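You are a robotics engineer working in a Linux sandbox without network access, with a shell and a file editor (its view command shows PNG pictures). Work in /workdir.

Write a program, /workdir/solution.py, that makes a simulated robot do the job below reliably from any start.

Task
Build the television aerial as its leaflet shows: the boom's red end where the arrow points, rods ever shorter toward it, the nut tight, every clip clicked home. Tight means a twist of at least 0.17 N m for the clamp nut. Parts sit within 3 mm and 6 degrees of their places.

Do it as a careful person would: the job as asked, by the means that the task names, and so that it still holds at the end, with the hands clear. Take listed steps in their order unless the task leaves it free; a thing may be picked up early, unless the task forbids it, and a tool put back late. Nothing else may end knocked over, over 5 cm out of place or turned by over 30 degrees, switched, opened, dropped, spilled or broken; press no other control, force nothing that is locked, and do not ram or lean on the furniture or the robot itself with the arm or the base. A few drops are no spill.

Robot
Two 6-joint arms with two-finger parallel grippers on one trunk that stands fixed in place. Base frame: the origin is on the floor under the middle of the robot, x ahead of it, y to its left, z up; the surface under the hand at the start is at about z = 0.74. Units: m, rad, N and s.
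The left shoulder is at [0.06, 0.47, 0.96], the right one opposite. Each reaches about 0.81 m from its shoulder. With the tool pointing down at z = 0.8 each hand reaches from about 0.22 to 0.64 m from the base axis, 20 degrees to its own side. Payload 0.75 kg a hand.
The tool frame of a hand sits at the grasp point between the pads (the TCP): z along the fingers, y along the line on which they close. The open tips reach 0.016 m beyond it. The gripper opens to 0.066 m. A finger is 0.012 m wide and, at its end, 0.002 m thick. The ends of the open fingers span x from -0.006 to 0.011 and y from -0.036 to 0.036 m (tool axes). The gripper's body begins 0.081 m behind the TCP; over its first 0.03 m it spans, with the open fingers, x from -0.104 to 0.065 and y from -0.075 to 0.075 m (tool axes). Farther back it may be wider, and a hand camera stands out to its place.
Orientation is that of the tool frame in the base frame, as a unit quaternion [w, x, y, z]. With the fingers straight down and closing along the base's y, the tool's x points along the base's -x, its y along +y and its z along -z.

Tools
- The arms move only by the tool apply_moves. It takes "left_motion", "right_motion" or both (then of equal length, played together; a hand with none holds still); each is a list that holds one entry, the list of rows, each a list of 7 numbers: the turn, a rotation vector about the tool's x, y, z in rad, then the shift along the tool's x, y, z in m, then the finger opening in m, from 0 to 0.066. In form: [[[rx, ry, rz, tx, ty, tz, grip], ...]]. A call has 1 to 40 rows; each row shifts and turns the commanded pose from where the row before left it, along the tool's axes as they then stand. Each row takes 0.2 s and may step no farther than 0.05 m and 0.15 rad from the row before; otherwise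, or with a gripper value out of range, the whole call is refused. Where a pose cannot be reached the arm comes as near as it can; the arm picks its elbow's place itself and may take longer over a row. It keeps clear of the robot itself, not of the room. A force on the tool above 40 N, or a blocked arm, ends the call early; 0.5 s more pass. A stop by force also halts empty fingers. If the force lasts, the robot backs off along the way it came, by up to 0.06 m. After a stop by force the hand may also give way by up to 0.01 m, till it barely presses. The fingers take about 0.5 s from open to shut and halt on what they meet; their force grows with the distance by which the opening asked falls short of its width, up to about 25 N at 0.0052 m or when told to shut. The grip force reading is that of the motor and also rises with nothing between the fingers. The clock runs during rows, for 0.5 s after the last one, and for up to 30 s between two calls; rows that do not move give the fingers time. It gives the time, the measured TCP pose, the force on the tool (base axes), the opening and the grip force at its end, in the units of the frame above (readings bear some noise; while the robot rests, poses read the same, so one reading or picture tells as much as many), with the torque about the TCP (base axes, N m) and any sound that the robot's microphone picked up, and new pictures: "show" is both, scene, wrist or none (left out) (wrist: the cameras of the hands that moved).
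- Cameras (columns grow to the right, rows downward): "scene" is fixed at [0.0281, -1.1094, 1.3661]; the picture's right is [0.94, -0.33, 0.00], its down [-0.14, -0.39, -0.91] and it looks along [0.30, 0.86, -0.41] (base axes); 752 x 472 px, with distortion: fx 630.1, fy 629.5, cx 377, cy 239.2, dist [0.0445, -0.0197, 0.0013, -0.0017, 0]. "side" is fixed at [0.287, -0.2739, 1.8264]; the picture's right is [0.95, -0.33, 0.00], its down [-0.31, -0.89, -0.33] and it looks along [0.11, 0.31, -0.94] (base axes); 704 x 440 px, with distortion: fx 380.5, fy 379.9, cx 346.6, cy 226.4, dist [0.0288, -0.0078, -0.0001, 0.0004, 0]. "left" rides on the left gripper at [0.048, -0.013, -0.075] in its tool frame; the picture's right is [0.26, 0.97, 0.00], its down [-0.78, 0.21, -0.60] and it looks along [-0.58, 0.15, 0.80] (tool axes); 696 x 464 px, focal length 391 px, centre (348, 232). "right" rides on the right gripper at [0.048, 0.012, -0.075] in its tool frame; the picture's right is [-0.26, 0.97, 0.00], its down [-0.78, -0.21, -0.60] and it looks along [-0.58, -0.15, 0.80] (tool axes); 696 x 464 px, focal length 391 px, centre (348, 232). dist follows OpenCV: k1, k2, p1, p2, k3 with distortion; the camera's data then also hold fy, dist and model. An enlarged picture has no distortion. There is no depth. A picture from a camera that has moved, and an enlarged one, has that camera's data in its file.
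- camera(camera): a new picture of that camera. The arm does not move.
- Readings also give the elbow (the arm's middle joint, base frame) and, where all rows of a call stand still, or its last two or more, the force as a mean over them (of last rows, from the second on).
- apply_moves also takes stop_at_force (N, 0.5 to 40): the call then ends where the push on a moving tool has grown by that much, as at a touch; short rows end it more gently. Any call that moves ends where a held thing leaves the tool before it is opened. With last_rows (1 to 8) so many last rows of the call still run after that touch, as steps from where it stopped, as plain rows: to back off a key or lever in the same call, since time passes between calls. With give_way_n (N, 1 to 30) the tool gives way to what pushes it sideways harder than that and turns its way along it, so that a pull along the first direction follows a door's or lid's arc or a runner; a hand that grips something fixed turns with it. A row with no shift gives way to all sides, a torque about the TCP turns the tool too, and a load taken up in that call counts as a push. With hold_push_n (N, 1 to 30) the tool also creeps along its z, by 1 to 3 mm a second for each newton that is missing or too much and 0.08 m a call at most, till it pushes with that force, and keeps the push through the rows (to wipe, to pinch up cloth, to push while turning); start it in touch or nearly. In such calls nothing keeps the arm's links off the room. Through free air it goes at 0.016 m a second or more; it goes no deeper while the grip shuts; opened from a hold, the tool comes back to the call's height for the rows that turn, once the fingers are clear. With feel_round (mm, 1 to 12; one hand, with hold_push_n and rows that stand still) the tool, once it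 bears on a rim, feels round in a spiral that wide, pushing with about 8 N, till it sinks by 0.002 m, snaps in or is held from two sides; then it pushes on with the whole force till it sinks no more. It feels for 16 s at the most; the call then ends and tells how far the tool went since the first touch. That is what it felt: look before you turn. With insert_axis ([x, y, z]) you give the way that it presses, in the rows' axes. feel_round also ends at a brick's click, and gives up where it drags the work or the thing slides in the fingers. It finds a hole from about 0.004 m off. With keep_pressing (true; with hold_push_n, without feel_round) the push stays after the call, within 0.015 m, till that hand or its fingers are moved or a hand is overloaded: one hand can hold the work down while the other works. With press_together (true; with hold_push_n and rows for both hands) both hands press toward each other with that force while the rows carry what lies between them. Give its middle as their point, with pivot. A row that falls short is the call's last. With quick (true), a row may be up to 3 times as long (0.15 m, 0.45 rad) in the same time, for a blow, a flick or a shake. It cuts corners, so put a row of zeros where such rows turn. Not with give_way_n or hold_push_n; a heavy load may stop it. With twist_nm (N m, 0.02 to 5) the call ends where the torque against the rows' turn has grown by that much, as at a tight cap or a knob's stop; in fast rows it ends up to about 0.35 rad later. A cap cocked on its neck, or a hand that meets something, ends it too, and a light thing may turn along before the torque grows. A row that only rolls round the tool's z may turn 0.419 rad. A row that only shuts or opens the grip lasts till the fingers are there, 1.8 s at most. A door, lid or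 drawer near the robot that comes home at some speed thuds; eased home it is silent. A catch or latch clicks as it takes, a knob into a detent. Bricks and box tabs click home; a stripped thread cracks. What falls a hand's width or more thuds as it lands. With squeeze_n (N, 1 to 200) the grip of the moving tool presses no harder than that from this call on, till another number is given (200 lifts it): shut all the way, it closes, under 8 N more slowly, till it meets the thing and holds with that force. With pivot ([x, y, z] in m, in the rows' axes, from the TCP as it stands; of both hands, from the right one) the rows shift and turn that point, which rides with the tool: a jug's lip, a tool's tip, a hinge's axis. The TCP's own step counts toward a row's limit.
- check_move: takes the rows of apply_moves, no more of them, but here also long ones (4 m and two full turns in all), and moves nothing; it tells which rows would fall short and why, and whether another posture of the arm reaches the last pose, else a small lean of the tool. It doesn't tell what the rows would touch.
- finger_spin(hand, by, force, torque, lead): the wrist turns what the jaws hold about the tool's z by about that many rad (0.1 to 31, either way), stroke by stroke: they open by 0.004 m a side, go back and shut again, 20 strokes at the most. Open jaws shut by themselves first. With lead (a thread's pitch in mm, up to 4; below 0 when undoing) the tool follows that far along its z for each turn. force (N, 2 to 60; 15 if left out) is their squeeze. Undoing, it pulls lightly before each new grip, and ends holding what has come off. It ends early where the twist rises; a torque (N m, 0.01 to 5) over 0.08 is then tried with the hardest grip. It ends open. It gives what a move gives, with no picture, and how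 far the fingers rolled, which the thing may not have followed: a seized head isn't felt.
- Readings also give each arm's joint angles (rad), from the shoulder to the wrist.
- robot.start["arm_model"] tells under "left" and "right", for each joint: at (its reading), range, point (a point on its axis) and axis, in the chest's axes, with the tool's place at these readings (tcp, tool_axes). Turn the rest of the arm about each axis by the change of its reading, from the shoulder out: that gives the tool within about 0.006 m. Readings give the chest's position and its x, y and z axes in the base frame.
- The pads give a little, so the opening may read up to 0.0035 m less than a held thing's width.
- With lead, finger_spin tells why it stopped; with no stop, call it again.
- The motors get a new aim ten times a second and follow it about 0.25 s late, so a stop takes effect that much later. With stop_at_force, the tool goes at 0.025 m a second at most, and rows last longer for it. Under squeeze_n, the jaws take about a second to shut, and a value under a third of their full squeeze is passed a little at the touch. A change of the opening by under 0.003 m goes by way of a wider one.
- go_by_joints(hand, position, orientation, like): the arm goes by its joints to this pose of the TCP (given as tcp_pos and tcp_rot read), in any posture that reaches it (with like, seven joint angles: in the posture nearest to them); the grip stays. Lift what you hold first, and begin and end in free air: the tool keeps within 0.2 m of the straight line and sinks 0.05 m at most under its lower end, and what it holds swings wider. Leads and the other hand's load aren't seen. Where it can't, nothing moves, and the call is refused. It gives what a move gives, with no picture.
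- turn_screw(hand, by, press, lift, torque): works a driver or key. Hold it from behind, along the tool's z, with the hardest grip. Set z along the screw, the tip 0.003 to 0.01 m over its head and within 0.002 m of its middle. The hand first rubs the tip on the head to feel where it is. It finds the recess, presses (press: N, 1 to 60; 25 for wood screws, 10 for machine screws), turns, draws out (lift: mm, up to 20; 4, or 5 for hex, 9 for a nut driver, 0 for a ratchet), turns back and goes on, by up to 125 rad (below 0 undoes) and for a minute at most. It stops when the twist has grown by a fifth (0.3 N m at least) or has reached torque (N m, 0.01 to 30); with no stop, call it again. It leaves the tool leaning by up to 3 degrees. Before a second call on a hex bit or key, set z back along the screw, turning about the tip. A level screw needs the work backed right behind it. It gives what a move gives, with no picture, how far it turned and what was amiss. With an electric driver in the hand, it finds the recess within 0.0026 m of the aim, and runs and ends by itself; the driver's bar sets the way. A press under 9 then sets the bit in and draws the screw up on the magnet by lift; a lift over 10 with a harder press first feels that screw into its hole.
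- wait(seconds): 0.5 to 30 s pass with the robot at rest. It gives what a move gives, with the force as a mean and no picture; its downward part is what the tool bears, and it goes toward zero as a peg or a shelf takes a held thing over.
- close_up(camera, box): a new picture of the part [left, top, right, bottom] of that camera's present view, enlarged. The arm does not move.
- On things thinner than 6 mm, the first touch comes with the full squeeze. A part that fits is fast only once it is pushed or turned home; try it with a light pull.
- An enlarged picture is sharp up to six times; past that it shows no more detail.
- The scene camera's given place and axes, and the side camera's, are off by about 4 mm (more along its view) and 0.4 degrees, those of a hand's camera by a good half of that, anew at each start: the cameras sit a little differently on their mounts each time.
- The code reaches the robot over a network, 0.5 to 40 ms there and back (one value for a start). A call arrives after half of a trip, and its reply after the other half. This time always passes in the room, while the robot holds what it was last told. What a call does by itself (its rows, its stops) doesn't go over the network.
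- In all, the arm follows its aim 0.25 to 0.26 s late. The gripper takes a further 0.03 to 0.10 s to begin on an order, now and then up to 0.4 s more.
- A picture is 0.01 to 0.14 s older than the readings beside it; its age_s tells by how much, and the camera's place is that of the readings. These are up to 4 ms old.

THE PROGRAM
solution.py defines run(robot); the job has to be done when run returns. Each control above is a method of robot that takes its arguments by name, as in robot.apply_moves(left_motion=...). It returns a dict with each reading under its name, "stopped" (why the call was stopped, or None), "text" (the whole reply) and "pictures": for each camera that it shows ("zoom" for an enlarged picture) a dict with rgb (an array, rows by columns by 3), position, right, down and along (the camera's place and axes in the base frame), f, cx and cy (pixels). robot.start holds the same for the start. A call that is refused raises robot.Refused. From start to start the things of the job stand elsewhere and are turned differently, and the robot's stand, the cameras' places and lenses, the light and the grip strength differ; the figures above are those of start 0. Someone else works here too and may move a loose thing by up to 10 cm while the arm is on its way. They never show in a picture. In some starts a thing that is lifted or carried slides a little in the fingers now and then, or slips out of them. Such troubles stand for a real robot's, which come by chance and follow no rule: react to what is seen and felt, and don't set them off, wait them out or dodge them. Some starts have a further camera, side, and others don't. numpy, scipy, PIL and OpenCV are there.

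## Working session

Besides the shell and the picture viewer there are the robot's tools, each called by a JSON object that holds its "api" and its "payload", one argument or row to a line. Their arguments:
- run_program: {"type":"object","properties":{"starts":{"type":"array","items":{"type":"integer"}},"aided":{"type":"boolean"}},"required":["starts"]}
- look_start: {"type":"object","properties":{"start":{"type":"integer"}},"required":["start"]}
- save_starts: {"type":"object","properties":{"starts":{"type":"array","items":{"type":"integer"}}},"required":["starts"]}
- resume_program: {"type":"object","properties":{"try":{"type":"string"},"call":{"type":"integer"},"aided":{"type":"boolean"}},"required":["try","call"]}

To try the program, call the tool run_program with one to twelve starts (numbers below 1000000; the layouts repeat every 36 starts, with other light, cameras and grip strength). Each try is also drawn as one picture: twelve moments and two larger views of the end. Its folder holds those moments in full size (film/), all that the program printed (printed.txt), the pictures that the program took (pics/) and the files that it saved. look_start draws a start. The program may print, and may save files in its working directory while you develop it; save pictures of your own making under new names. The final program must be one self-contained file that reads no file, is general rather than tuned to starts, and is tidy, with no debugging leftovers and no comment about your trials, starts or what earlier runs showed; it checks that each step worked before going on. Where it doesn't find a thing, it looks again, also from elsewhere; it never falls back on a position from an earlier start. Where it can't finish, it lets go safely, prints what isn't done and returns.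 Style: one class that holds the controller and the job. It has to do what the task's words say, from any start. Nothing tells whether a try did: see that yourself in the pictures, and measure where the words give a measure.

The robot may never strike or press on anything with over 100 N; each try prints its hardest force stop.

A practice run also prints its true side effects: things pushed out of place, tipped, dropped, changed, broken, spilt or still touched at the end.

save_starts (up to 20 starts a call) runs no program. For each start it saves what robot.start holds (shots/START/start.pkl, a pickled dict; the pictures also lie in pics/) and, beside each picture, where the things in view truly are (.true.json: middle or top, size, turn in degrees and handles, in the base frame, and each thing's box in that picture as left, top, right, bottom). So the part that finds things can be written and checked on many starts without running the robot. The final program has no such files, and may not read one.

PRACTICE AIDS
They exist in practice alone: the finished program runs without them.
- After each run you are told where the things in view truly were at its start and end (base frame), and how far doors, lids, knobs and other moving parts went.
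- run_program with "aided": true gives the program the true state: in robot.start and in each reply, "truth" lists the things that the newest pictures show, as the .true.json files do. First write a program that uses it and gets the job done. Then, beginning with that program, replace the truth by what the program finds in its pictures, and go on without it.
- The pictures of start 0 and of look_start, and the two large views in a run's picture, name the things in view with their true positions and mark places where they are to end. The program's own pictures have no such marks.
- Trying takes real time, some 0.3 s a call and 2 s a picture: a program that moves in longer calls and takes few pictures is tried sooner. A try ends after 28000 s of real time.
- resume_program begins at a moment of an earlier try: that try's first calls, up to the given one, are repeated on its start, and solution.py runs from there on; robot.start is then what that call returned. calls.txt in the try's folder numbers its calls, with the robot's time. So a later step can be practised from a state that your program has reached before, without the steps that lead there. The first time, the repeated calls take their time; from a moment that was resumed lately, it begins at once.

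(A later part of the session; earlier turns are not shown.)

```bash
cd /workdir; cat src/60_plan.py src/80_job.py
```

```text
    # ------------------------------------------------- what is where, and room

    def put(self, part, pose):
        """Notes where a part is, and with it all that is fitted to it."""
        part.pose = pose
        for other in self.parts.values():
            if other.base == part.name and other.fitting is not None:
                self.put(other, pose @ other.fitting)

    def family(self, part):
        """A part and all that is fitted to it."""
        return [part] + [member for other in self.parts.values()
                         if other.base == part.name and other.fitting is not None for member in self.family(other)]

    def whole_shape(self, part):
        family = self.family(part)
        if len(family) == 1:
            return part.shape
        return shape_of(*[moved(piece, inverse(part.pose) @ member.pose) for member in family for piece in member.pieces])

    def bodies(self, *without):
        """The shape and pose of each thing that has been found, but for these. What serves as floor may be grazed."""
        names = [part.name for part in without]
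        floors = [*self.fixtures, *["foot"] * (names == ["washer"])]
        return [(thing.shape, shifted(thing.pose, -Z * GRAZE * (thing.name in floors)))
                for thing in (*self.parts.values(), *self.fixtures.values())
                if thing.pose is not None and thing.name not in names]

    def top(self, *without):
        """The height of the highest thing on the bench, but for these."""
        return max([self.table + 0.09] + [apply(pose, shape.skin)[:, 2].max() for shape, pose in self.bodies(*without)])

    def relief(self, bodies):
        """The height of these bodies over each cell of the bench."""
        heights = np.zeros(BENCH.shape[:2], np.float32)
        solids = [apply(pose, corners) for shape, pose in bodies for corners in shape.corners]
        for corners in sorted(solids, key=lambda corners: corners[:, 2].max()):
            outline = cv2.convexHull(np.int32(np.column_stack(cells_of(corners)[::-1])))
            cv2.fillConvexPoly(heights, outline, max(corners[:, 2].max() - self.table, MM))
        return heights

    def floors(self, points, margin):
        """The least and the greatest height of the floor within a margin of each point."""
        floor = self.relief([(fixture.shape, fixture.pose) for fixture in self.fixtures.values()])
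        return -widened(-floor, margin)[cells_of(points)], widened(floor, margin)[cells_of(points)]

    def home(self, part, site):
        """The pose of a part in the finished aerial, with the foot at a site."""
        if part.base is None:
            return site
        return self.home(self.parts[part.base], site) @ (part.seat if part.fitting is None else part.fitting)

    def seats(self, part, site):
        """All the poses at which a part is home."""
        return np.array([self.home(part, site) @ frame(axes=turn(Z * angle)) for angle in part.turns])

    def hand_gap(self, tool, opening, bodies):
        """The least distance of the hand from these bodies, up to a limit."""
        hand, gap = [*self.fingers(tool, opening), (PALM, tool)], 0.012
        for shape, pose in hand:
            for body in bodies:
                apart = np.linalg.norm(apply(pose, shape.centre) - apply(body[1], body[0].centre))
                if apart < shape.radius + body[0].radius:
                    gap = gap_between((shape, pose), body, gap)
        return gap

    def way_in(self, tool, opening, bodies):
        """The least distance of the hand from these bodies and from the bench, as it comes in to a pose."""
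        fingers, palm = lowest_of_hand(tool, opening)
        gap = min(fingers + GRAZE - self.table, palm - self.table)
        for back, width in ((0, opening), (0.012, opening), (0.03, opening), (HOVER, OPEN)):
            if gap > 0:
                gap = min(gap, self.hand_gap(tool @ frame(-Z * back), width, bodies))
        return gap

    # -------------------------------------------------------------- planning

    def strain(self, poses, grips):
        """How awkward it is to hold a part at each pose with each grip; infinite where that cannot be done."""
        arms, tools = list(self.arms.values()), poses[..., None, :, :] @ grips.tool
        shoulders = np.array([arm.shoulder for arm in arms])[grips.hand]
        positions = tools[..., :3, 3] - shoulders
        spare = REACH - np.linalg.norm(positions - tools[..., :3, 2] * WRIST + 0.03 * Z, axis=-1)
        lean, costs = np.pi - tilt(tools), np.full(tools.shape[:-2], np.inf)
        chosen = np.nonzero((spare > 0.008) & (lean < 1.25))
        if len(chosen[0]):
            zeros = np.array([arm.calibration[:6] for arm in arms])[grips.hand[chosen[-1]]]
            joints = wrap(solve_joints(positions[chosen], tools[chosen][:, :3, :3]) - zeros)
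            room = np.minimum(joints - JOINT_LOW, JOINT_HIGH - joints).min(1)
            fingers, palm = lowest_of_hand(tools[chosen], grips.width[chosen[-1]] + 0.006)
            cost = (lean[chosen] / 0.45) ** 2 + 2 * np.exp(-spare[chosen] / 0.02) + 3 * np.exp(-np.abs(room) / 0.07)
            clear = clears_robot(tools[chosen], shoulders[chosen[-1]]) & (room > 0.04)
            costs[chosen] = np.where(clear & (np.minimum(fingers + GRAZE, palm) > self.table), cost, np.inf)
        return costs

    @staticmethod
    def cheap_grips(grips, costs, count=None):
        """The cheapest of these grips that have a finite cost, with that cost."""
        order = np.argsort(costs)[:count]
        return pick(Record(**{**vars(grips), "cost": costs}), order[np.isfinite(costs[order])])

    def pickups(self, part):
        """The grips with which the arms can reach a part where it is. Those that have failed cost more."""
        grips = part.grips
        costs = grips.cost + self.strain(part.pose, grips)
        for grip in part.spoiled:
            costs += 1.5 * (grips.hand == grip.hand) * (np.abs(grips.tool - grip.tool).max((1, 2)) < 0.3)
        return self.cheap_grips(grips, costs)

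    @staticmethod
    def crowding(gap):
        return 3 * np.exp(-gap / 0.002) if gap > 0 else np.inf

    def best_opening(self, tool, width, others):
        """What the lack of room costs the hand around a thing of this width, and the opening that suits best."""
        return min((self.crowding(self.way_in(tool, width + spare, others)) + cost, width + spare)
                   for spare, cost in ((0.018, 0), (0.012, 0.3), (0.007, 1)))

    def approach(self, part, grip, others):
        """What the lack of room costs when a part is gripped where it is, and the best opening to come in with."""
        tool, own = part.pose @ grip.tool, [(member.shape, member.pose) for member in self.family(part)]
        if min(self.hand_gap(tool, grip.width + 0.004, own),
               self.hand_gap(tool, grip.width - 0.002, others) + 0.001) < 0:
            return np.inf, OPEN
        cost, opening = self.best_opening(tool, grip.width, others)
        gap = self.hand_gap(tool, OPEN, [(SURROUNDINGS, frame([0, self.station, self.table]))])
        return cost + 300 * max(0.01 - gap, 0), opening

    def cheapest(self, part, grips, goals, costs, further=None):
        """The best grip and goal for which the hand is clear at both ends, given their other costs, if any.

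        What a goal costs beyond that may be told by a function of its number."""
        others, best, openings, beyond = self.bodies(*self.family(part)), None, {}, set()
        for count in range(300 if costs.size else 0):
            row, column = np.unravel_index(costs.argmin(), costs.shape)
            if costs[row, column] + 0.3 + 0.02 * count + 0.05 * len(beyond) ** 2 >= (best.cost if best else np.inf):
                break
            grip = pick(grips, column)
            if column not in openings:
                cost, openings[column] = self.approach(part, grip, others)
                costs[:, column] += cost
                continue
            cost = self.crowding(self.way_in(goals[row] @ grip.tool, grip.width + 0.006, others))
            if further and row not in beyond and cost < np.inf:
                beyond.add(row)
                more = further(row)
                costs[np.linalg.norm(goals[:, :3, 3] - goals[row, :3, 3], axis=1) < 0.03] += 0.2 * np.clip(more, 0, 10)
                costs[row] += more
            cost, costs[row, column] = cost + costs[row, column], np.inf
            if cost < (best.cost if best else np.inf):
                best = Record(cost=cost, arm=self.arms[HANDS[grip.hand]], grip=grip, opening=openings[column],
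                              goal=goals[row], rest=None, number=row)
        return best

    def plan(self, part, seats):
        """The best way to take a part straight to one of its seats, if any."""
        grips = self.pickups(part)
        grips = pick(grips, grips.seats)
        return self.cheapest(part, grips, seats, grips.cost + 2 * self.strain(seats, grips))

    def plan_in_place(self, part):
        """The best way to grip a part where it is, if any."""
        grips = self.pickups(part)
        return self.cheapest(part, grips, part.pose[None], grips.cost[None].copy())

    @staticmethod
    def standing(part, axes, tip=np.zeros(3)):
        """The pose of a part that stands at the origin with these axes, or is tipped from there over an edge."""
        points = part.shape.skin @ axes.T
        edge = points[(points @ turn(tip)[2]).argmin()]
        return frame(edge * [1, 1, 0] - turn(tip) @ edge, turn(tip) @ axes)

    def places(self, part, rest, keep_out):
        """Free spots with a level floor for a part at rest, and a cost for how hemmed in each is."""
        points = apply(rest, part.shape.skin[::len(part.shape.skin) // 150 + 1])
        if part.name == "boom":
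            spots = self.fixtures["cradle"].pose @ spread_over([0], np.arange(-3, 4) * 0.025, (-np.pi / 2, np.pi / 2))
            spots[:, 2, 3] += FLOORS[-1]
        else:
            spots = self.fixtures["cradle"].pose @ spread_over(
                np.arange(-3, 14) * 0.025, np.arange(-18, 19) * 0.025, np.radians(np.arange(0, 360, 30)))
            (low, high), base = self.floors(apply_each(spots, points), 0.01), points[:, 2] < 0.003
            level = high[:, base].max(1)
            spots[:, 2, 3] += level
            spots = spots[(low[:, base].min(1) > level - MM) & ((high - points[:, 2]).max(1) < level + MM)]
        taken = self.relief(self.bodies(*self.family(part), *self.fixtures.values()))
        if keep_out:
            taken, spots = taken + keep_out.floor, spots[~keep_out.air[cells_of(spots[:, :3, 3])]]
        taken += (BENCH[..., 0] < 0.25) | (BENCH[..., 0] > 0.635) | (np.abs(BENCH[..., 1] - self.station) > 0.46)
        room = cv2.distanceTransform(np.uint8(taken == 0), cv2.DIST_L2, 5) * CELL
        gaps = room[cells_of(apply_each(spots, points))].min(1)
        spots, gaps = spots[gaps > 0.008], gaps[gaps > 0.008]
        return spots, 2 * np.exp(-gaps / 0.012) + 2 * np.exp(-room[cells_of(spots[:, :3, 3])] / 0.025)

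    def prospects(self, part, poses, seats, bodies):
        """A hopeful guess at what it costs to bring a part from each of these poses to its seat."""
        grips = pick(part.grips, part.grips.seats)
        costs = grips.cost + 2 * self.strain(seats, grips)
        for column in np.argsort(costs.min(0))[:80]:
            tool, width = seats[costs[:, column].argmin()] @ grips.tool[column], grips.width[column]
            costs[:, column] += self.crowding(self.way_in(tool, width + 0.006, bodies)) - 100
        grips = self.cheap_grips(grips, np.where(costs.min(0) < 0, costs.min(0) + 100, np.inf), 24)
        direct = (grips.cost + self.strain(poses, grips)).min(1, initial=np.inf)
        return np.minimum(direct, self.detour(poses, seats))

    @staticmethod
    def detour(poses, seats):
        """A guess at the cost of a part that will have to be set down once more on its way."""
        return 22 + 10 * tilt(poses) + 30 * np.linalg.norm(poses[..., :2, 3] - seats[0, :2, 3], axis=-1)

    @contextmanager
    def supposing(self, poses):
        """Lets the planning see the parts at these poses."""
        actual = {name: self.parts[name].pose for name in poses}
        for name, pose in poses.items():
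            self.parts[name].pose = pose
        yield
        for name, pose in actual.items():
            self.parts[name].pose = pose

    def outlook(self, part, seats):
        """What it costs to bring a part to its seat, straight or by way of another place."""
        plan, cost = self.plan(part, seats), self.detour(part.pose, seats)
        if plan:
            return min(plan.cost, cost)
        plan = self.plan_in_place(part)
        return cost + plan.cost if plan else np.inf

    def stage(self, part, seats, keep_out=None):
        """The best way to set a part down where it can be taken to its seat from, if any.

        It can be kept out of cells on the floor and in the air, and be placed with a view to the future."""
        grips, plans = self.pickups(part), []
        lying = turn(lean_of(part.pose)) @ part.pose[:3, :3]
        future = keep_out.future if keep_out else {}
        others = [] if keep_out else self.bodies(*self.family(part))

        def further(row):
            with self.supposing({**future, part.name: rests[row]}):
                return self.outlook(part, seats) - hopes[row]

        halfway = [turn(upright(side * sign)) for side in part.sides[:1] for sign in (1, -1)]
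        for axes in [*(halfway if lying[2, 2] < -0.5 else [np.eye(3)]), *[lying] * bool(lying[2, 2] < 0.5)]:
            rest = self.standing(part, axes)
            spots, crowded = self.places(part, rest, keep_out)
            if not len(spots):
                continue
            rests = spots @ rest
            hopes = self.prospects(part, rests, seats, others)
            for tip in [np.zeros(3), *(part.tips if axes[2, 2] > lying[2, 2] + 0.5 else ())]:
                held = self.standing(part, axes, tip)
                lean = np.pi - tilt(held @ grips.tool)
                fingers, palm = lowest_of_hand(held @ grips.tool, grips.width + 0.006)
                usable = (lean < 1.25) & (np.minimum(fingers + GRAZE, palm) > self.table - spots[:, 2, 3].max())
                some = pick(grips, np.argsort(np.where(usable, grips.cost + (lean / 0.45) ** 2, np.inf))[:min(usable.sum(), 60)])
                costs = some.cost + self.strain(spots @ held, some) + (hopes + crowded + 50 * tip @ tip)[:, None]
                if costs.min(initial=np.inf) < min([plan.cost for plan in plans], default=np.inf):
                    plan = self.cheapest(part, some, spots @ held, costs, further)
                    if plan:
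                        plan.rest = rests[plan.number]
                        plans.append(plan)
        return min(plans, key=lambda plan: plan.cost, default=None)

    def level(self, part):
        """Makes a part's height agree with the floor that it lies on."""
        points = apply(part.pose, part.shape.skin)
        most, least = (points[:, 2] - self.table - self.floors(points, 0.004)).min(1)
        excess = np.clip(0, least, most)
        self.put(part, shifted(part.pose, -Z * excess * (abs(excess) < 0.009)))

    def make_room(self, part):
        """A loose part that hems this one in, and the plan that moves it away."""
        site, around = self.parts["foot"].pose, widened(self.relief([(part.shape, part.pose)]), 0.05)
        gaps = {other.name: gap_between((part.shape, part.pose), (other.shape, other.pose), 0.05)
                for other in self.loose_parts() if other is not part}
        for other in (self.parts[name] for name in sorted(gaps, key=gaps.get) if gaps[name] < 0.05):
            self.level(other)
            plan = self.stage(other, self.seats(other, site), self.keep_out(other, site, around))
            if plan:
                return other, plan
        part.lost = True
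        raise RuntimeError(f"no arm can get at the {part.name}")

    def route(self, part):
        """The next step toward a part's seat, as the part to move and its plan.

        It goes straight there if that is easy enough, else to a better place on the bench."""
        self.level(part)
        seats = self.seats(part, self.parts["foot"].pose)
        direct = self.plan(part, seats)
        if direct and direct.cost < 7 + 4 * part.shifts:
            return part, direct
        staged = self.stage(part, seats)
        if direct and not (staged and staged.cost + 6 < direct.cost):
            return part, direct
        return (part, staged) if staged else self.make_room(part)

    # --------------------------------------------------------------- the job

    def let_go(self):
        """Puts back whatever is still held, and opens the hands."""
        for arm in self.arms.values():
            part = arm.held
            if part and arm.width < arm.grip.width - 0.005:
                arm.held, part.lost = None, True
            elif part and part.base is None:
                self.leave_foot(arm)
            elif part and part.fitting is not None:
                self.release(arm, push=2)
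            elif part:
                self.move(arm, shifted(arm.tool, 0.03 * Z), pace=0.008)
                self.carry(arm, shifted(part.source, 0.02 * Z))
                self.move(arm, shifted(part.source, -0.001 * Z) @ inverse(arm.hold), pace=0.004, touching=True)
                self.release(arm)
                self.put(part, part.source)
                self.track(part, [self.step_back(arm)], 0.005)
            if arm.opening < 0.001:
                self.release(arm, arm.width + 0.02)

    def shift(self, part, plan):
        """Moves a part to another place on the bench."""
        self.say('shift', part.name, plan.arm.hand, plan.cost, plan.goal[:3, 3] * 1e3, heading(plan.goal) * 57.3)  #DEV
        if part.base is None:
            self.slide(part, plan)
        else:
            self.take(part, plan)
            self.set_down(plan.arm, plan.goal, plan.rest)
        part.spoiled.clear()
        part.shifts += 1

    def install(self, part):
        """Takes a part to its seat, or one step toward it."""
        if part.pose is None:
            self.search(part)
        mover, plan = self.route(part)
        if plan.rest is None:
            self.say('seat', part.name, plan.arm.hand, plan.cost, (plan.goal @ plan.grip.tool)[:3, 2] * 100)  #DEV
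            self.seat(part, plan)
        else:
            self.shift(mover, plan)

    def undone(self):
        """What is left to do, in the order of the leaflet: for each item, its words and the means to it."""
        items = [("putting the foot in place", self.set_foot)] * (not self.sited)
        items += [("pressing home a loose clip", self.press_clips)] * (self.clicks < len(self.clips()))
        for part in self.parts.values():
            if part.base and (part.fitting is None or part.lost):
                items.append((f"fitting the {part.name}", partial(self.install, part)))
            if part.name == "nut" and not self.tight:
                items.append(("tightening the nut", self.tighten))
        return items

    def set_foot(self):
        """One step toward having the foot at a clear site."""
        step = self.foot_step()
        self.sited = step is None
        if step:
            self.shift(*step)

    def advance(self):
        """Puts right what the last step left amiss, and takes the next one."""
        self.let_go()
        for part in self.parts.values():
            if part.lost:
                self.search(part)
        self.clicks = min(self.clicks, len(self.clips()))
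        for _, step in self.undone()[:1]:
            step()

    def attempt(self, step, tries):
        """Tries a step until it goes through without trouble; says whether it did."""
        for _ in range(tries):
            try:
                step()
                self.save()  #DEV
                return True
            except (RuntimeError, self.robot.Refused) as trouble:
                print("Trouble:", trouble)
                self.say('TROUBLE', trouble)  #DEV
                self.save()  #DEV
        return False

    def withdraw(self):
        self.let_go()
        for arm in self.arms.values():
            self.park(arm)

    def build(self):
        """Does the whole job, and says what could not be done."""
        if self.attempt(self.look_over, 2):
            while self.undone() and self.reply["time_s"] < TIME_ALLOWED:
                if not self.attempt(self.advance, TRIES):
                    break
        self.attempt(self.withdraw, 3)
        undone = [words for words, _ in self.undone()]
        print("Not done: " + ", ".join(undone) if undone else "The aerial is built.")
```

```bash
cd /workdir; cat src/00_head.py src/08_gripper.py src/30_class.py src/65_foot.py
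```

```text
"""Builds the television aerial as its leaflet shows.

The arms calibrate themselves on a survey with the hand cameras. Each part is
then found by fitting a model of it to the pictures, gripped, measured again in
the fingers, steered to its seat by sight, pressed home and checked.
"""
import re
from contextlib import contextmanager
from functools import partial
from types import SimpleNamespace as Record

import cv2
import numpy as np
from scipy.sparse import csr_matrix
from scipy.spatial.transform import Rotation

MM = 0.001
X, Y, Z = np.eye(3)


# ---------------------------------------------------------------- geometry

def turn(vector):
    """Rotation matrix of a rotation vector."""
    return cv2.Rodrigues(np.asarray(vector, float))[0]


def turn_vector(matrix):
    return Rotation.from_matrix(matrix[:3, :3]).as_rotvec()


def frame(position=(0, 0, 0), axes=np.eye(3)):
    pose = np.eye(4)
    pose[:3, :3], pose[:3, 3] = axes, position
    return pose


def inverse(pose):
    return frame(-pose[:3, :3].T @ pose[:3, 3], pose[:3, :3].T)


def apply(pose, points):
    return np.asarray(points) @ pose[:3, :3].T + pose[:3, 3]


def apply_each(poses, points):
    return points @ np.swapaxes(poses[..., :3, :3], -1, -2) + poses[..., None, :3, 3]


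def shifted(pose, shift):
    return frame(pose[:3, 3] + shift, pose[:3, :3])


def nudged(pose, step):
    """The pose shifted by step[:3] and turned about its origin by step[3:]."""
    return frame(pose[:3, 3] + step[:3], turn(step[3:]) @ pose[:3, :3])


def difference(goal, pose):
    """The step that nudges the pose to the goal."""
    return np.r_[goal[:3, 3] - pose[:3, 3], turn_vector(goal[:3, :3] @ pose[:3, :3].T)]


def unit(vectors):
    return vectors / np.maximum(np.linalg.norm(vectors, axis=-1, keepdims=True), 1e-12)


def weight_of(shift, angle):
    """The weight of a pose that is known to within these spreads, each one number or three."""
    return np.diag(np.r_[np.broadcast_to(shift, 3), np.broadcast_to(angle, 3)] ** -2.0)


def weight_at(weight, pivot, pose):
    """A weight that is given in the pivot's frame, restated for steps that nudge the pose."""
    back = pivot[:3, :3].T
    lever = np.cross(np.eye(3), pivot[:3, 3] - pose[:3, 3]).T
    change = np.block([[back, back @ lever], [np.zeros((3, 3)), back]])
    return change.T @ weight @ change


def heading(pose):
    return np.arctan2(pose[..., 1, 0] - pose[..., 0, 1], pose[..., 0, 0] + pose[..., 1, 1])


def tilt(pose):
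    return np.arccos(np.clip(pose[..., 2, 2], -1, 1))


def upright(axis):
    """The turn that brings an axis upright."""
    across = np.cross(axis, Z) if axis[2] > -0.999 else Y
    return unit(across) * np.arccos(np.clip(axis[2], -1, 1))


def lean_of(pose):
    """The turn that would bring the pose's steepest axis upright."""
    steepest = np.argmax(np.abs(pose[2, :3]))
    return upright(pose[:3, steepest] * np.sign(pose[2, steepest]))


def wrap(angle):
    return (angle + np.pi) % (2 * np.pi) - np.pi


# --------------------------------------------------------------- the robot

HANDS = ("left", "right")
OPEN = 0.066
DOWN = np.diag([-1.0, 1.0, -1.0])
UPPER_ARM = np.array([0.05955, 0.0, 0.3])
FOREARM, WRIST = 0.3, 0.19974
# The top front edge of the trunk that bears the arms.
TRUNK_EDGE = np.array([0.19, 0.0, 0.83])
# Near full stretch the friction of the joints reads as a great force, so the arm is kept short of it.
REACH = np.linalg.norm(UPPER_ARM) + FOREARM - 0.007
JOINT_SIGNS = {"left": np.array([-1, 1, 1, -1, 1, -1]), "right": np.ones(6)}
JOINT_LOW = np.array([-3.0, -1.75, 0.3, -1.5, 0.2, -2.98])
JOINT_HIGH = np.array([3.0, 1.21, 3.0, 1.5, 2.15, 2.98])
STIFFNESS = np.array([160.0, 265.0, 227.0, 55.0, 70.0, 10.4])
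# Spread of the calibration: joint zeros, camera shift, camera turn, joint flex.
CALIBRATION_SPREAD = np.array([0.016, 0.012, 0.012, 0.05, 0.03, 0.05]
                              + [0.0002] * 3 + [0.003] * 3 + [0.001, 0.002, 0.015, 0.015])
# How far a thing may seem shifted and turned in one view, as the arm is never quite where it reads.
VIEW_SLACK = np.array([0.0006] * 3 + [0.003] * 3)


def chain(joints):
    """The tool's pose from the shoulder, and a point and axis of every joint."""
    waist = turn(Z * joints[0])
    upper = waist @ turn(Y * joints[1])
    fore = upper @ turn(Y * joints[2])
    rolled = fore @ turn(Z * joints[3])
    tool = rolled @ turn(Y * joints[4]) @ turn(Z * joints[5])
    elbow = upper @ UPPER_ARM
    wrist = elbow + fore[:, 2] * FOREARM
    points = np.array([np.zeros(3), np.zeros(3), elbow, wrist, wrist, wrist])
    axes = np.array([Z, waist[:, 1], waist[:, 1], fore[:, 2], rolled[:, 1], tool[:, 2]])
    return frame(wrist + tool[:, 2] * WRIST, tool), points, axes


def jacobian(joints):
    tool, points, axes = chain(joints)
    return np.vstack([np.cross(axes, tool[:3, 3] - points).T, axes.T])


def gravity_load(joints):
    """Rough torque of the arm's own weight on each joint."""
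    tool, points, axes = chain(joints)
    masses = ((0.65 * points[2], 0.8, 2), ((points[2] + points[3]) / 2, 0.75, 3),
              (points[3] + 0.09 * tool[:3, 2], 0.85, 6))
    load = np.zeros(6)
    for centre, mass, count in masses:
        lever = centre - points[:count]
        load[:count] += 9.81 * mass * (lever[:, 0] * axes[:count, 1] - lever[:, 1] * axes[:count, 0])
    return load


def solve_joints(position, axes):
    """Elbow-up joint angles for tool poses from the shoulder, or as near as the arm gets."""
    wrist = position - axes[..., 2] * WRIST
    upper, offset = np.linalg.norm(UPPER_ARM), np.arctan2(UPPER_ARM[0], UPPER_ARM[2])
    distance = np.clip(np.linalg.norm(wrist, axis=-1), 0.05, REACH + 0.002)
    bend = np.arccos((distance ** 2 - upper ** 2 - FOREARM ** 2) / (2 * upper * FOREARM))
    waist = np.arctan2(wrist[..., 1], wrist[..., 0])
    shoulder = (np.arctan2(np.hypot(wrist[..., 0], wrist[..., 1]), wrist[..., 2]) - offset
                - np.arctan2(FOREARM * np.sin(bend), upper + FOREARM * np.cos(bend)))
    fore = Rotation.from_euler("ZY", np.stack([waist, shoulder + bend + offset], -1)).as_matrix()
    rest = np.swapaxes(fore, -1, -2) @ axes
    return np.stack([waist, shoulder, bend + offset, np.arctan2(rest[..., 1, 2], rest[..., 0, 2]),
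                     tilt(rest), np.arctan2(rest[..., 2, 1], -rest[..., 2, 0])], -1)


def dead_band(joints):
    """How far each motor's aim is from its joint while that turns backward, and forward."""
    load = abs(gravity_load(joints)[1])
    return np.array([[-2, -12 - 4.2 * load, -11, -2, -4, -2.5], [2, -0.8 * load, 0, 2, 2, 2]]) * 0.001


def finger_pieces(side, gap=0.0):
    """A finger's blade, base and knuckle, in the tool's axes."""
    def section(x0, x1, y0, y1, z):
        return [(x, side * (y + gap / 2), z) for x, y in ((x0, y0), (x1, y0), (x1, y1), (x0, y1))]

    waist = section(-21.3, 18.4, 5.45, 26.2, -36.6)
    return (solid(section(-1.75, 8.3, 0, 1.55, 16.05), waist, "black"),
            solid(waist, section(-25, 26, 6.5, 24, -68), "black"),
            prism(circle(19, (18.4, -50), 16), 1, (side * (5.3 + gap / 2), side * (24 + gap / 2)), "black"))


FINGERS = {side: shape_of(*finger_pieces(side)) for side in (-1, 1)}
PAD_MIDDLE, FINGER_END = 0.0033, 0.016
# The rail, the motor, the camera and the housing opposite it.
PALM = shape_of(block(50, 150, (-105, -78), "black"), block(70, 70, (-200, -105), "black"),
                block((25, 66), 56, (-100, -66), "black"), block((-106, -25), 60, (-150, -100), "black"))


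def lowest_of_hand(tools, openings):
    """The heights of the lowest points of the fingers and of the palm, at each of these tool poses."""
    ups, heights = tools[..., 2, :3], tools[..., 2, 3]
    lower = np.stack([ups[..., 0], -np.abs(ups[..., 1]), ups[..., 2]], -1)
    fingers = (lower @ np.vstack(FINGERS[1].corners[:2]).T).min(-1) + lower[..., 1] * openings / 2
    return heights + fingers, heights + (ups @ np.vstack(PALM.corners).T).min(-1)


def palm_beyond(tools, point, way):
    """How far the palm stays beyond a point in a direction, as the hand comes in to each of these tool poses."""
    local = (way[..., None, :] @ tools[..., :3, :3])[..., 0, :]
    nearest = (local @ np.vstack(PALM.corners).T).min(-1) - HOVER * np.maximum(local[..., 2], 0)
    return ((tools[..., :3, 3] - point) * way).sum(-1) + nearest


def clears_robot(tools, shoulders):
    """Whether the palm keeps off the trunk and off its own shoulder, on its way to each of these tool poses."""
    gaps = [palm_beyond(tools, TRUNK_EDGE, turn(-Y * angle) @ X) for angle in np.linspace(0, np.pi / 2, 5)]
    outward = unit((tools[..., :3, 3] - shoulders) * [1, 1, 0])
    return (np.max(gaps, 0) > 0.015) & (palm_beyond(tools, shoulders, outward) > 0.13)


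class AerialBuilder:
    """The controller of both arms, and the job."""

    def __init__(self, robot):
        self.robot = robot
        self.sited, self.tight = False, False
        # The last sound of a clip, where the last one came loose, and how many have snapped in and stayed.
        self.sound, self.loose_place, self.clicks = None, np.zeros(3), 0
        self.arms = {}
        start = robot.start
        for hand in HANDS:
            w, *xyz = start[hand + "_tcp_rot"]
            tool = frame(start[hand + "_tcp_pos"], Rotation.from_quat([*xyz, w]).as_matrix())
            picture = start["pictures"].get(hand) or robot.camera(camera=hand)["pictures"][hand]
            axes = np.array([picture["right"], picture["down"], picture["along"]]).T
            camera = frame(picture["position"], Rotation.from_matrix(axes).as_matrix())
            shoulder = np.add(start["chest position"], start["arm_model"][hand]["point"][1])
            self.arms[hand] = Record(
                hand=hand, side=np.sign(shoulder[1]), shoulder=shoulder,
                mount=inverse(tool) @ camera, calibration=np.zeros(len(CALIBRATION_SPREAD)),
                slack=np.zeros(6), opening=OPEN, held=None, parked=False, cast=np.ones(3))
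        self.parts, self.fixtures = make_parts(), make_fixtures()
        self.table, self.station = TABLE, 0.0
        self.read(start)

    # ------------------------------------------------------- placing the foot

    def foot_gaps(self, poses, thing):
        """How far the foot's plate is from a thing, at each of these level poses."""
        points = apply(thing.pose, thing.shape.skin[::len(thing.shape.skin) // 200 + 1])
        places = poses[..., 0, 3] + 1j * poses[..., 1, 3]
        local = np.complex64(points[:, 0] + 1j * points[:, 1] - places[..., None])
        local *= np.exp(-1j * heading(poses))[..., None]
        length, width, _ = self.parts["foot"].shape.high
        return np.maximum(np.abs(local.real) - length, np.abs(local.imag) - width).min(-1)

    def in_the_way(self, paths, thing, margin):
        """Whether the foot closes in on a thing along each of these paths."""
        gaps = self.foot_gaps(paths, thing)
        return gaps.min(-1) < np.minimum(margin, gaps[..., 0] - 0.002)

    def site_costs(self, poses, margin):
        """How poor a site to build at each pose of the foot is.

        The arrow points left, and the foot is as far left as the right hand still gets over knob and nut."""
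        spans = np.linalg.norm((poses @ self.parts["knob"].seat)[:, :2, 3] - self.arms["right"].shoulder[:2], axis=1)
        costs = ((np.maximum(spans - 0.55, 0) / 0.015) ** 2 + (wrap(heading(poses) - 1.53) / 0.15) ** 2
                 - 30 * poses[:, 1, 3] + 20 * poses[:, 0, 3])
        for fixture in self.fixtures.values():
            costs += 1000 * np.maximum(margin - self.foot_gaps(poses, fixture), 0)
        return costs

    def sites(self):
        """The good sites to build at, the best first, and their costs."""
        poses = spread_over(np.arange(0.39, 0.54, 0.005), np.arange(-0.16, 0.02, 0.01), np.radians((80, 85, 90, 95)))
        poses[:, 2, 3] = self.table
        costs = self.site_costs(poses, 0.014)
        order = np.argsort(costs)[:(costs < costs.min() + 1.2).sum()]
        return poses[order], costs[order]

    def next_leg(self, sites, site_costs, stuck):
        """The best slide of the foot to one of the sites, or to where that is easier from, if any."""
        foot = self.parts["foot"]
        goals = spread_over(np.arange(0.42, 0.57, 0.02), np.arange(-0.15, 0.16, 0.03) + self.station / 2,
                            [*np.radians(np.arange(0, 360, 15)), heading(foot.pose)])
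        yaws = np.abs(wrap(heading(goals) - heading(sites[0])))
        spun = np.stack([goals @ frame(axes=turn(Z * angle)) for angle in np.radians(range(0, 180, 30))], 1)
        hemmed = np.any([self.foot_gaps(spun, fixture).min(1) < 0.008 for fixture in self.fixtures.values()], 0)
        distances = np.linalg.norm(goals[:, :2, 3] - sites[0, :2, 3], axis=1)
        costs = np.r_[site_costs - site_costs[0], 14 + 8 * yaws + 40 * distances + 10 * hemmed * (yaws > 0.3)]
        goals = np.concatenate([sites, goals])
        goals[:, 2, 3] = foot.pose[2, 3]
        for thing in (*self.fixtures.values(), *stuck):
            clear = ~self.in_the_way(glide(foot.pose, goals), thing, 0.008)
            goals, costs = goals[clear], costs[clear]
        paths = glide(foot.pose, goals)
        costs[np.abs(goals - foot.pose).max((1, 2)) < 0.03] += 10
        for part in self.loose_parts():
            costs += 2 * self.in_the_way(paths, part, 0.01)
        grips = self.pickups(foot)
        return self.cheapest(foot, grips, goals, grips.cost + self.strain(paths[:, 1:], grips).max(1) + costs[:, None])

    def loose_parts(self):
        """The parts that lie on the bench, the largest first."""
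        parts = [part for part in self.parts.values() if part.base and part.pose is not None and part.fitting is None]
        return sorted(parts, key=lambda part: -part.shape.radius)

    def keep_out(self, part, site, swept):
        """Where a part should not lie: in the foot's way, or under what will have been built when its turn comes."""
        earlier = list(self.parts.values())[:list(self.parts).index(part.name)]
        future = {other.name: self.home(other, site) for other in earlier}
        built = self.relief([(other.shape, future[other.name]) for other in earlier])
        room = cv2.distanceTransform(np.uint8(built == 0), cv2.DIST_L2, 5) * CELL
        return Record(floor=widened(swept, 0.008), air=room < 0.035, room=room, future=future)

    def gets_hemmed_in(self, part, keep_out):
        """Whether what is built before it will make a part hard to get at."""
        room = keep_out.room[cells_of(part.pose[:3, 3])]
        if not 0.025 < room < 0.08:
            return room < 0.08
        with self.supposing(keep_out.future):
            plan = self.plan_in_place(part)
        return not plan or plan.cost > 3

    def foot_step(self):
        """The next step in bringing the foot to a site and clearing that: a part and its plan, or none when done."""
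        foot, (sites, costs), stuck = self.parts["foot"], self.sites(), []
        begun = self.parts["boom"].fitting is not None
        there = self.site_costs(foot.pose[None], 0.0)[0] < costs[0] + (6 if begun else 2.5)
        while True:
            leg = None if there else self.next_leg(sites, costs, stuck)
            if not (leg or there or begun):
                raise RuntimeError("the foot cannot be drawn to where the arms can build on it")
            path = glide(foot.pose, (leg.goal if leg else foot.pose)[None])[0]
            site = sites[0] if leg and self.site_costs(path[-1:], 0.0)[0] > costs[0] + 2.5 else path[-1]
            swept = self.relief([(foot.shape, pose) for pose in (*path, *glide(path[-1], site[None])[0])])
            for part in self.loose_parts():
                self.level(part)
                blocks, keep_out = leg and self.in_the_way(path, part, 0.01), self.keep_out(part, site, swept)
                needs_cradle = part.name == "boom" and tilt(part.pose) > 0.8
                if blocks or needs_cradle or self.gets_hemmed_in(part, keep_out):
                    plan = part.shifts < 2 + 2 * bool(blocks) and self.stage(part, self.seats(part, site), keep_out)
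                    if plan:
                        return part, plan
                    if blocks:
                        stuck.append(part)
                        break
            else:
                return (foot, leg) if leg else None
```

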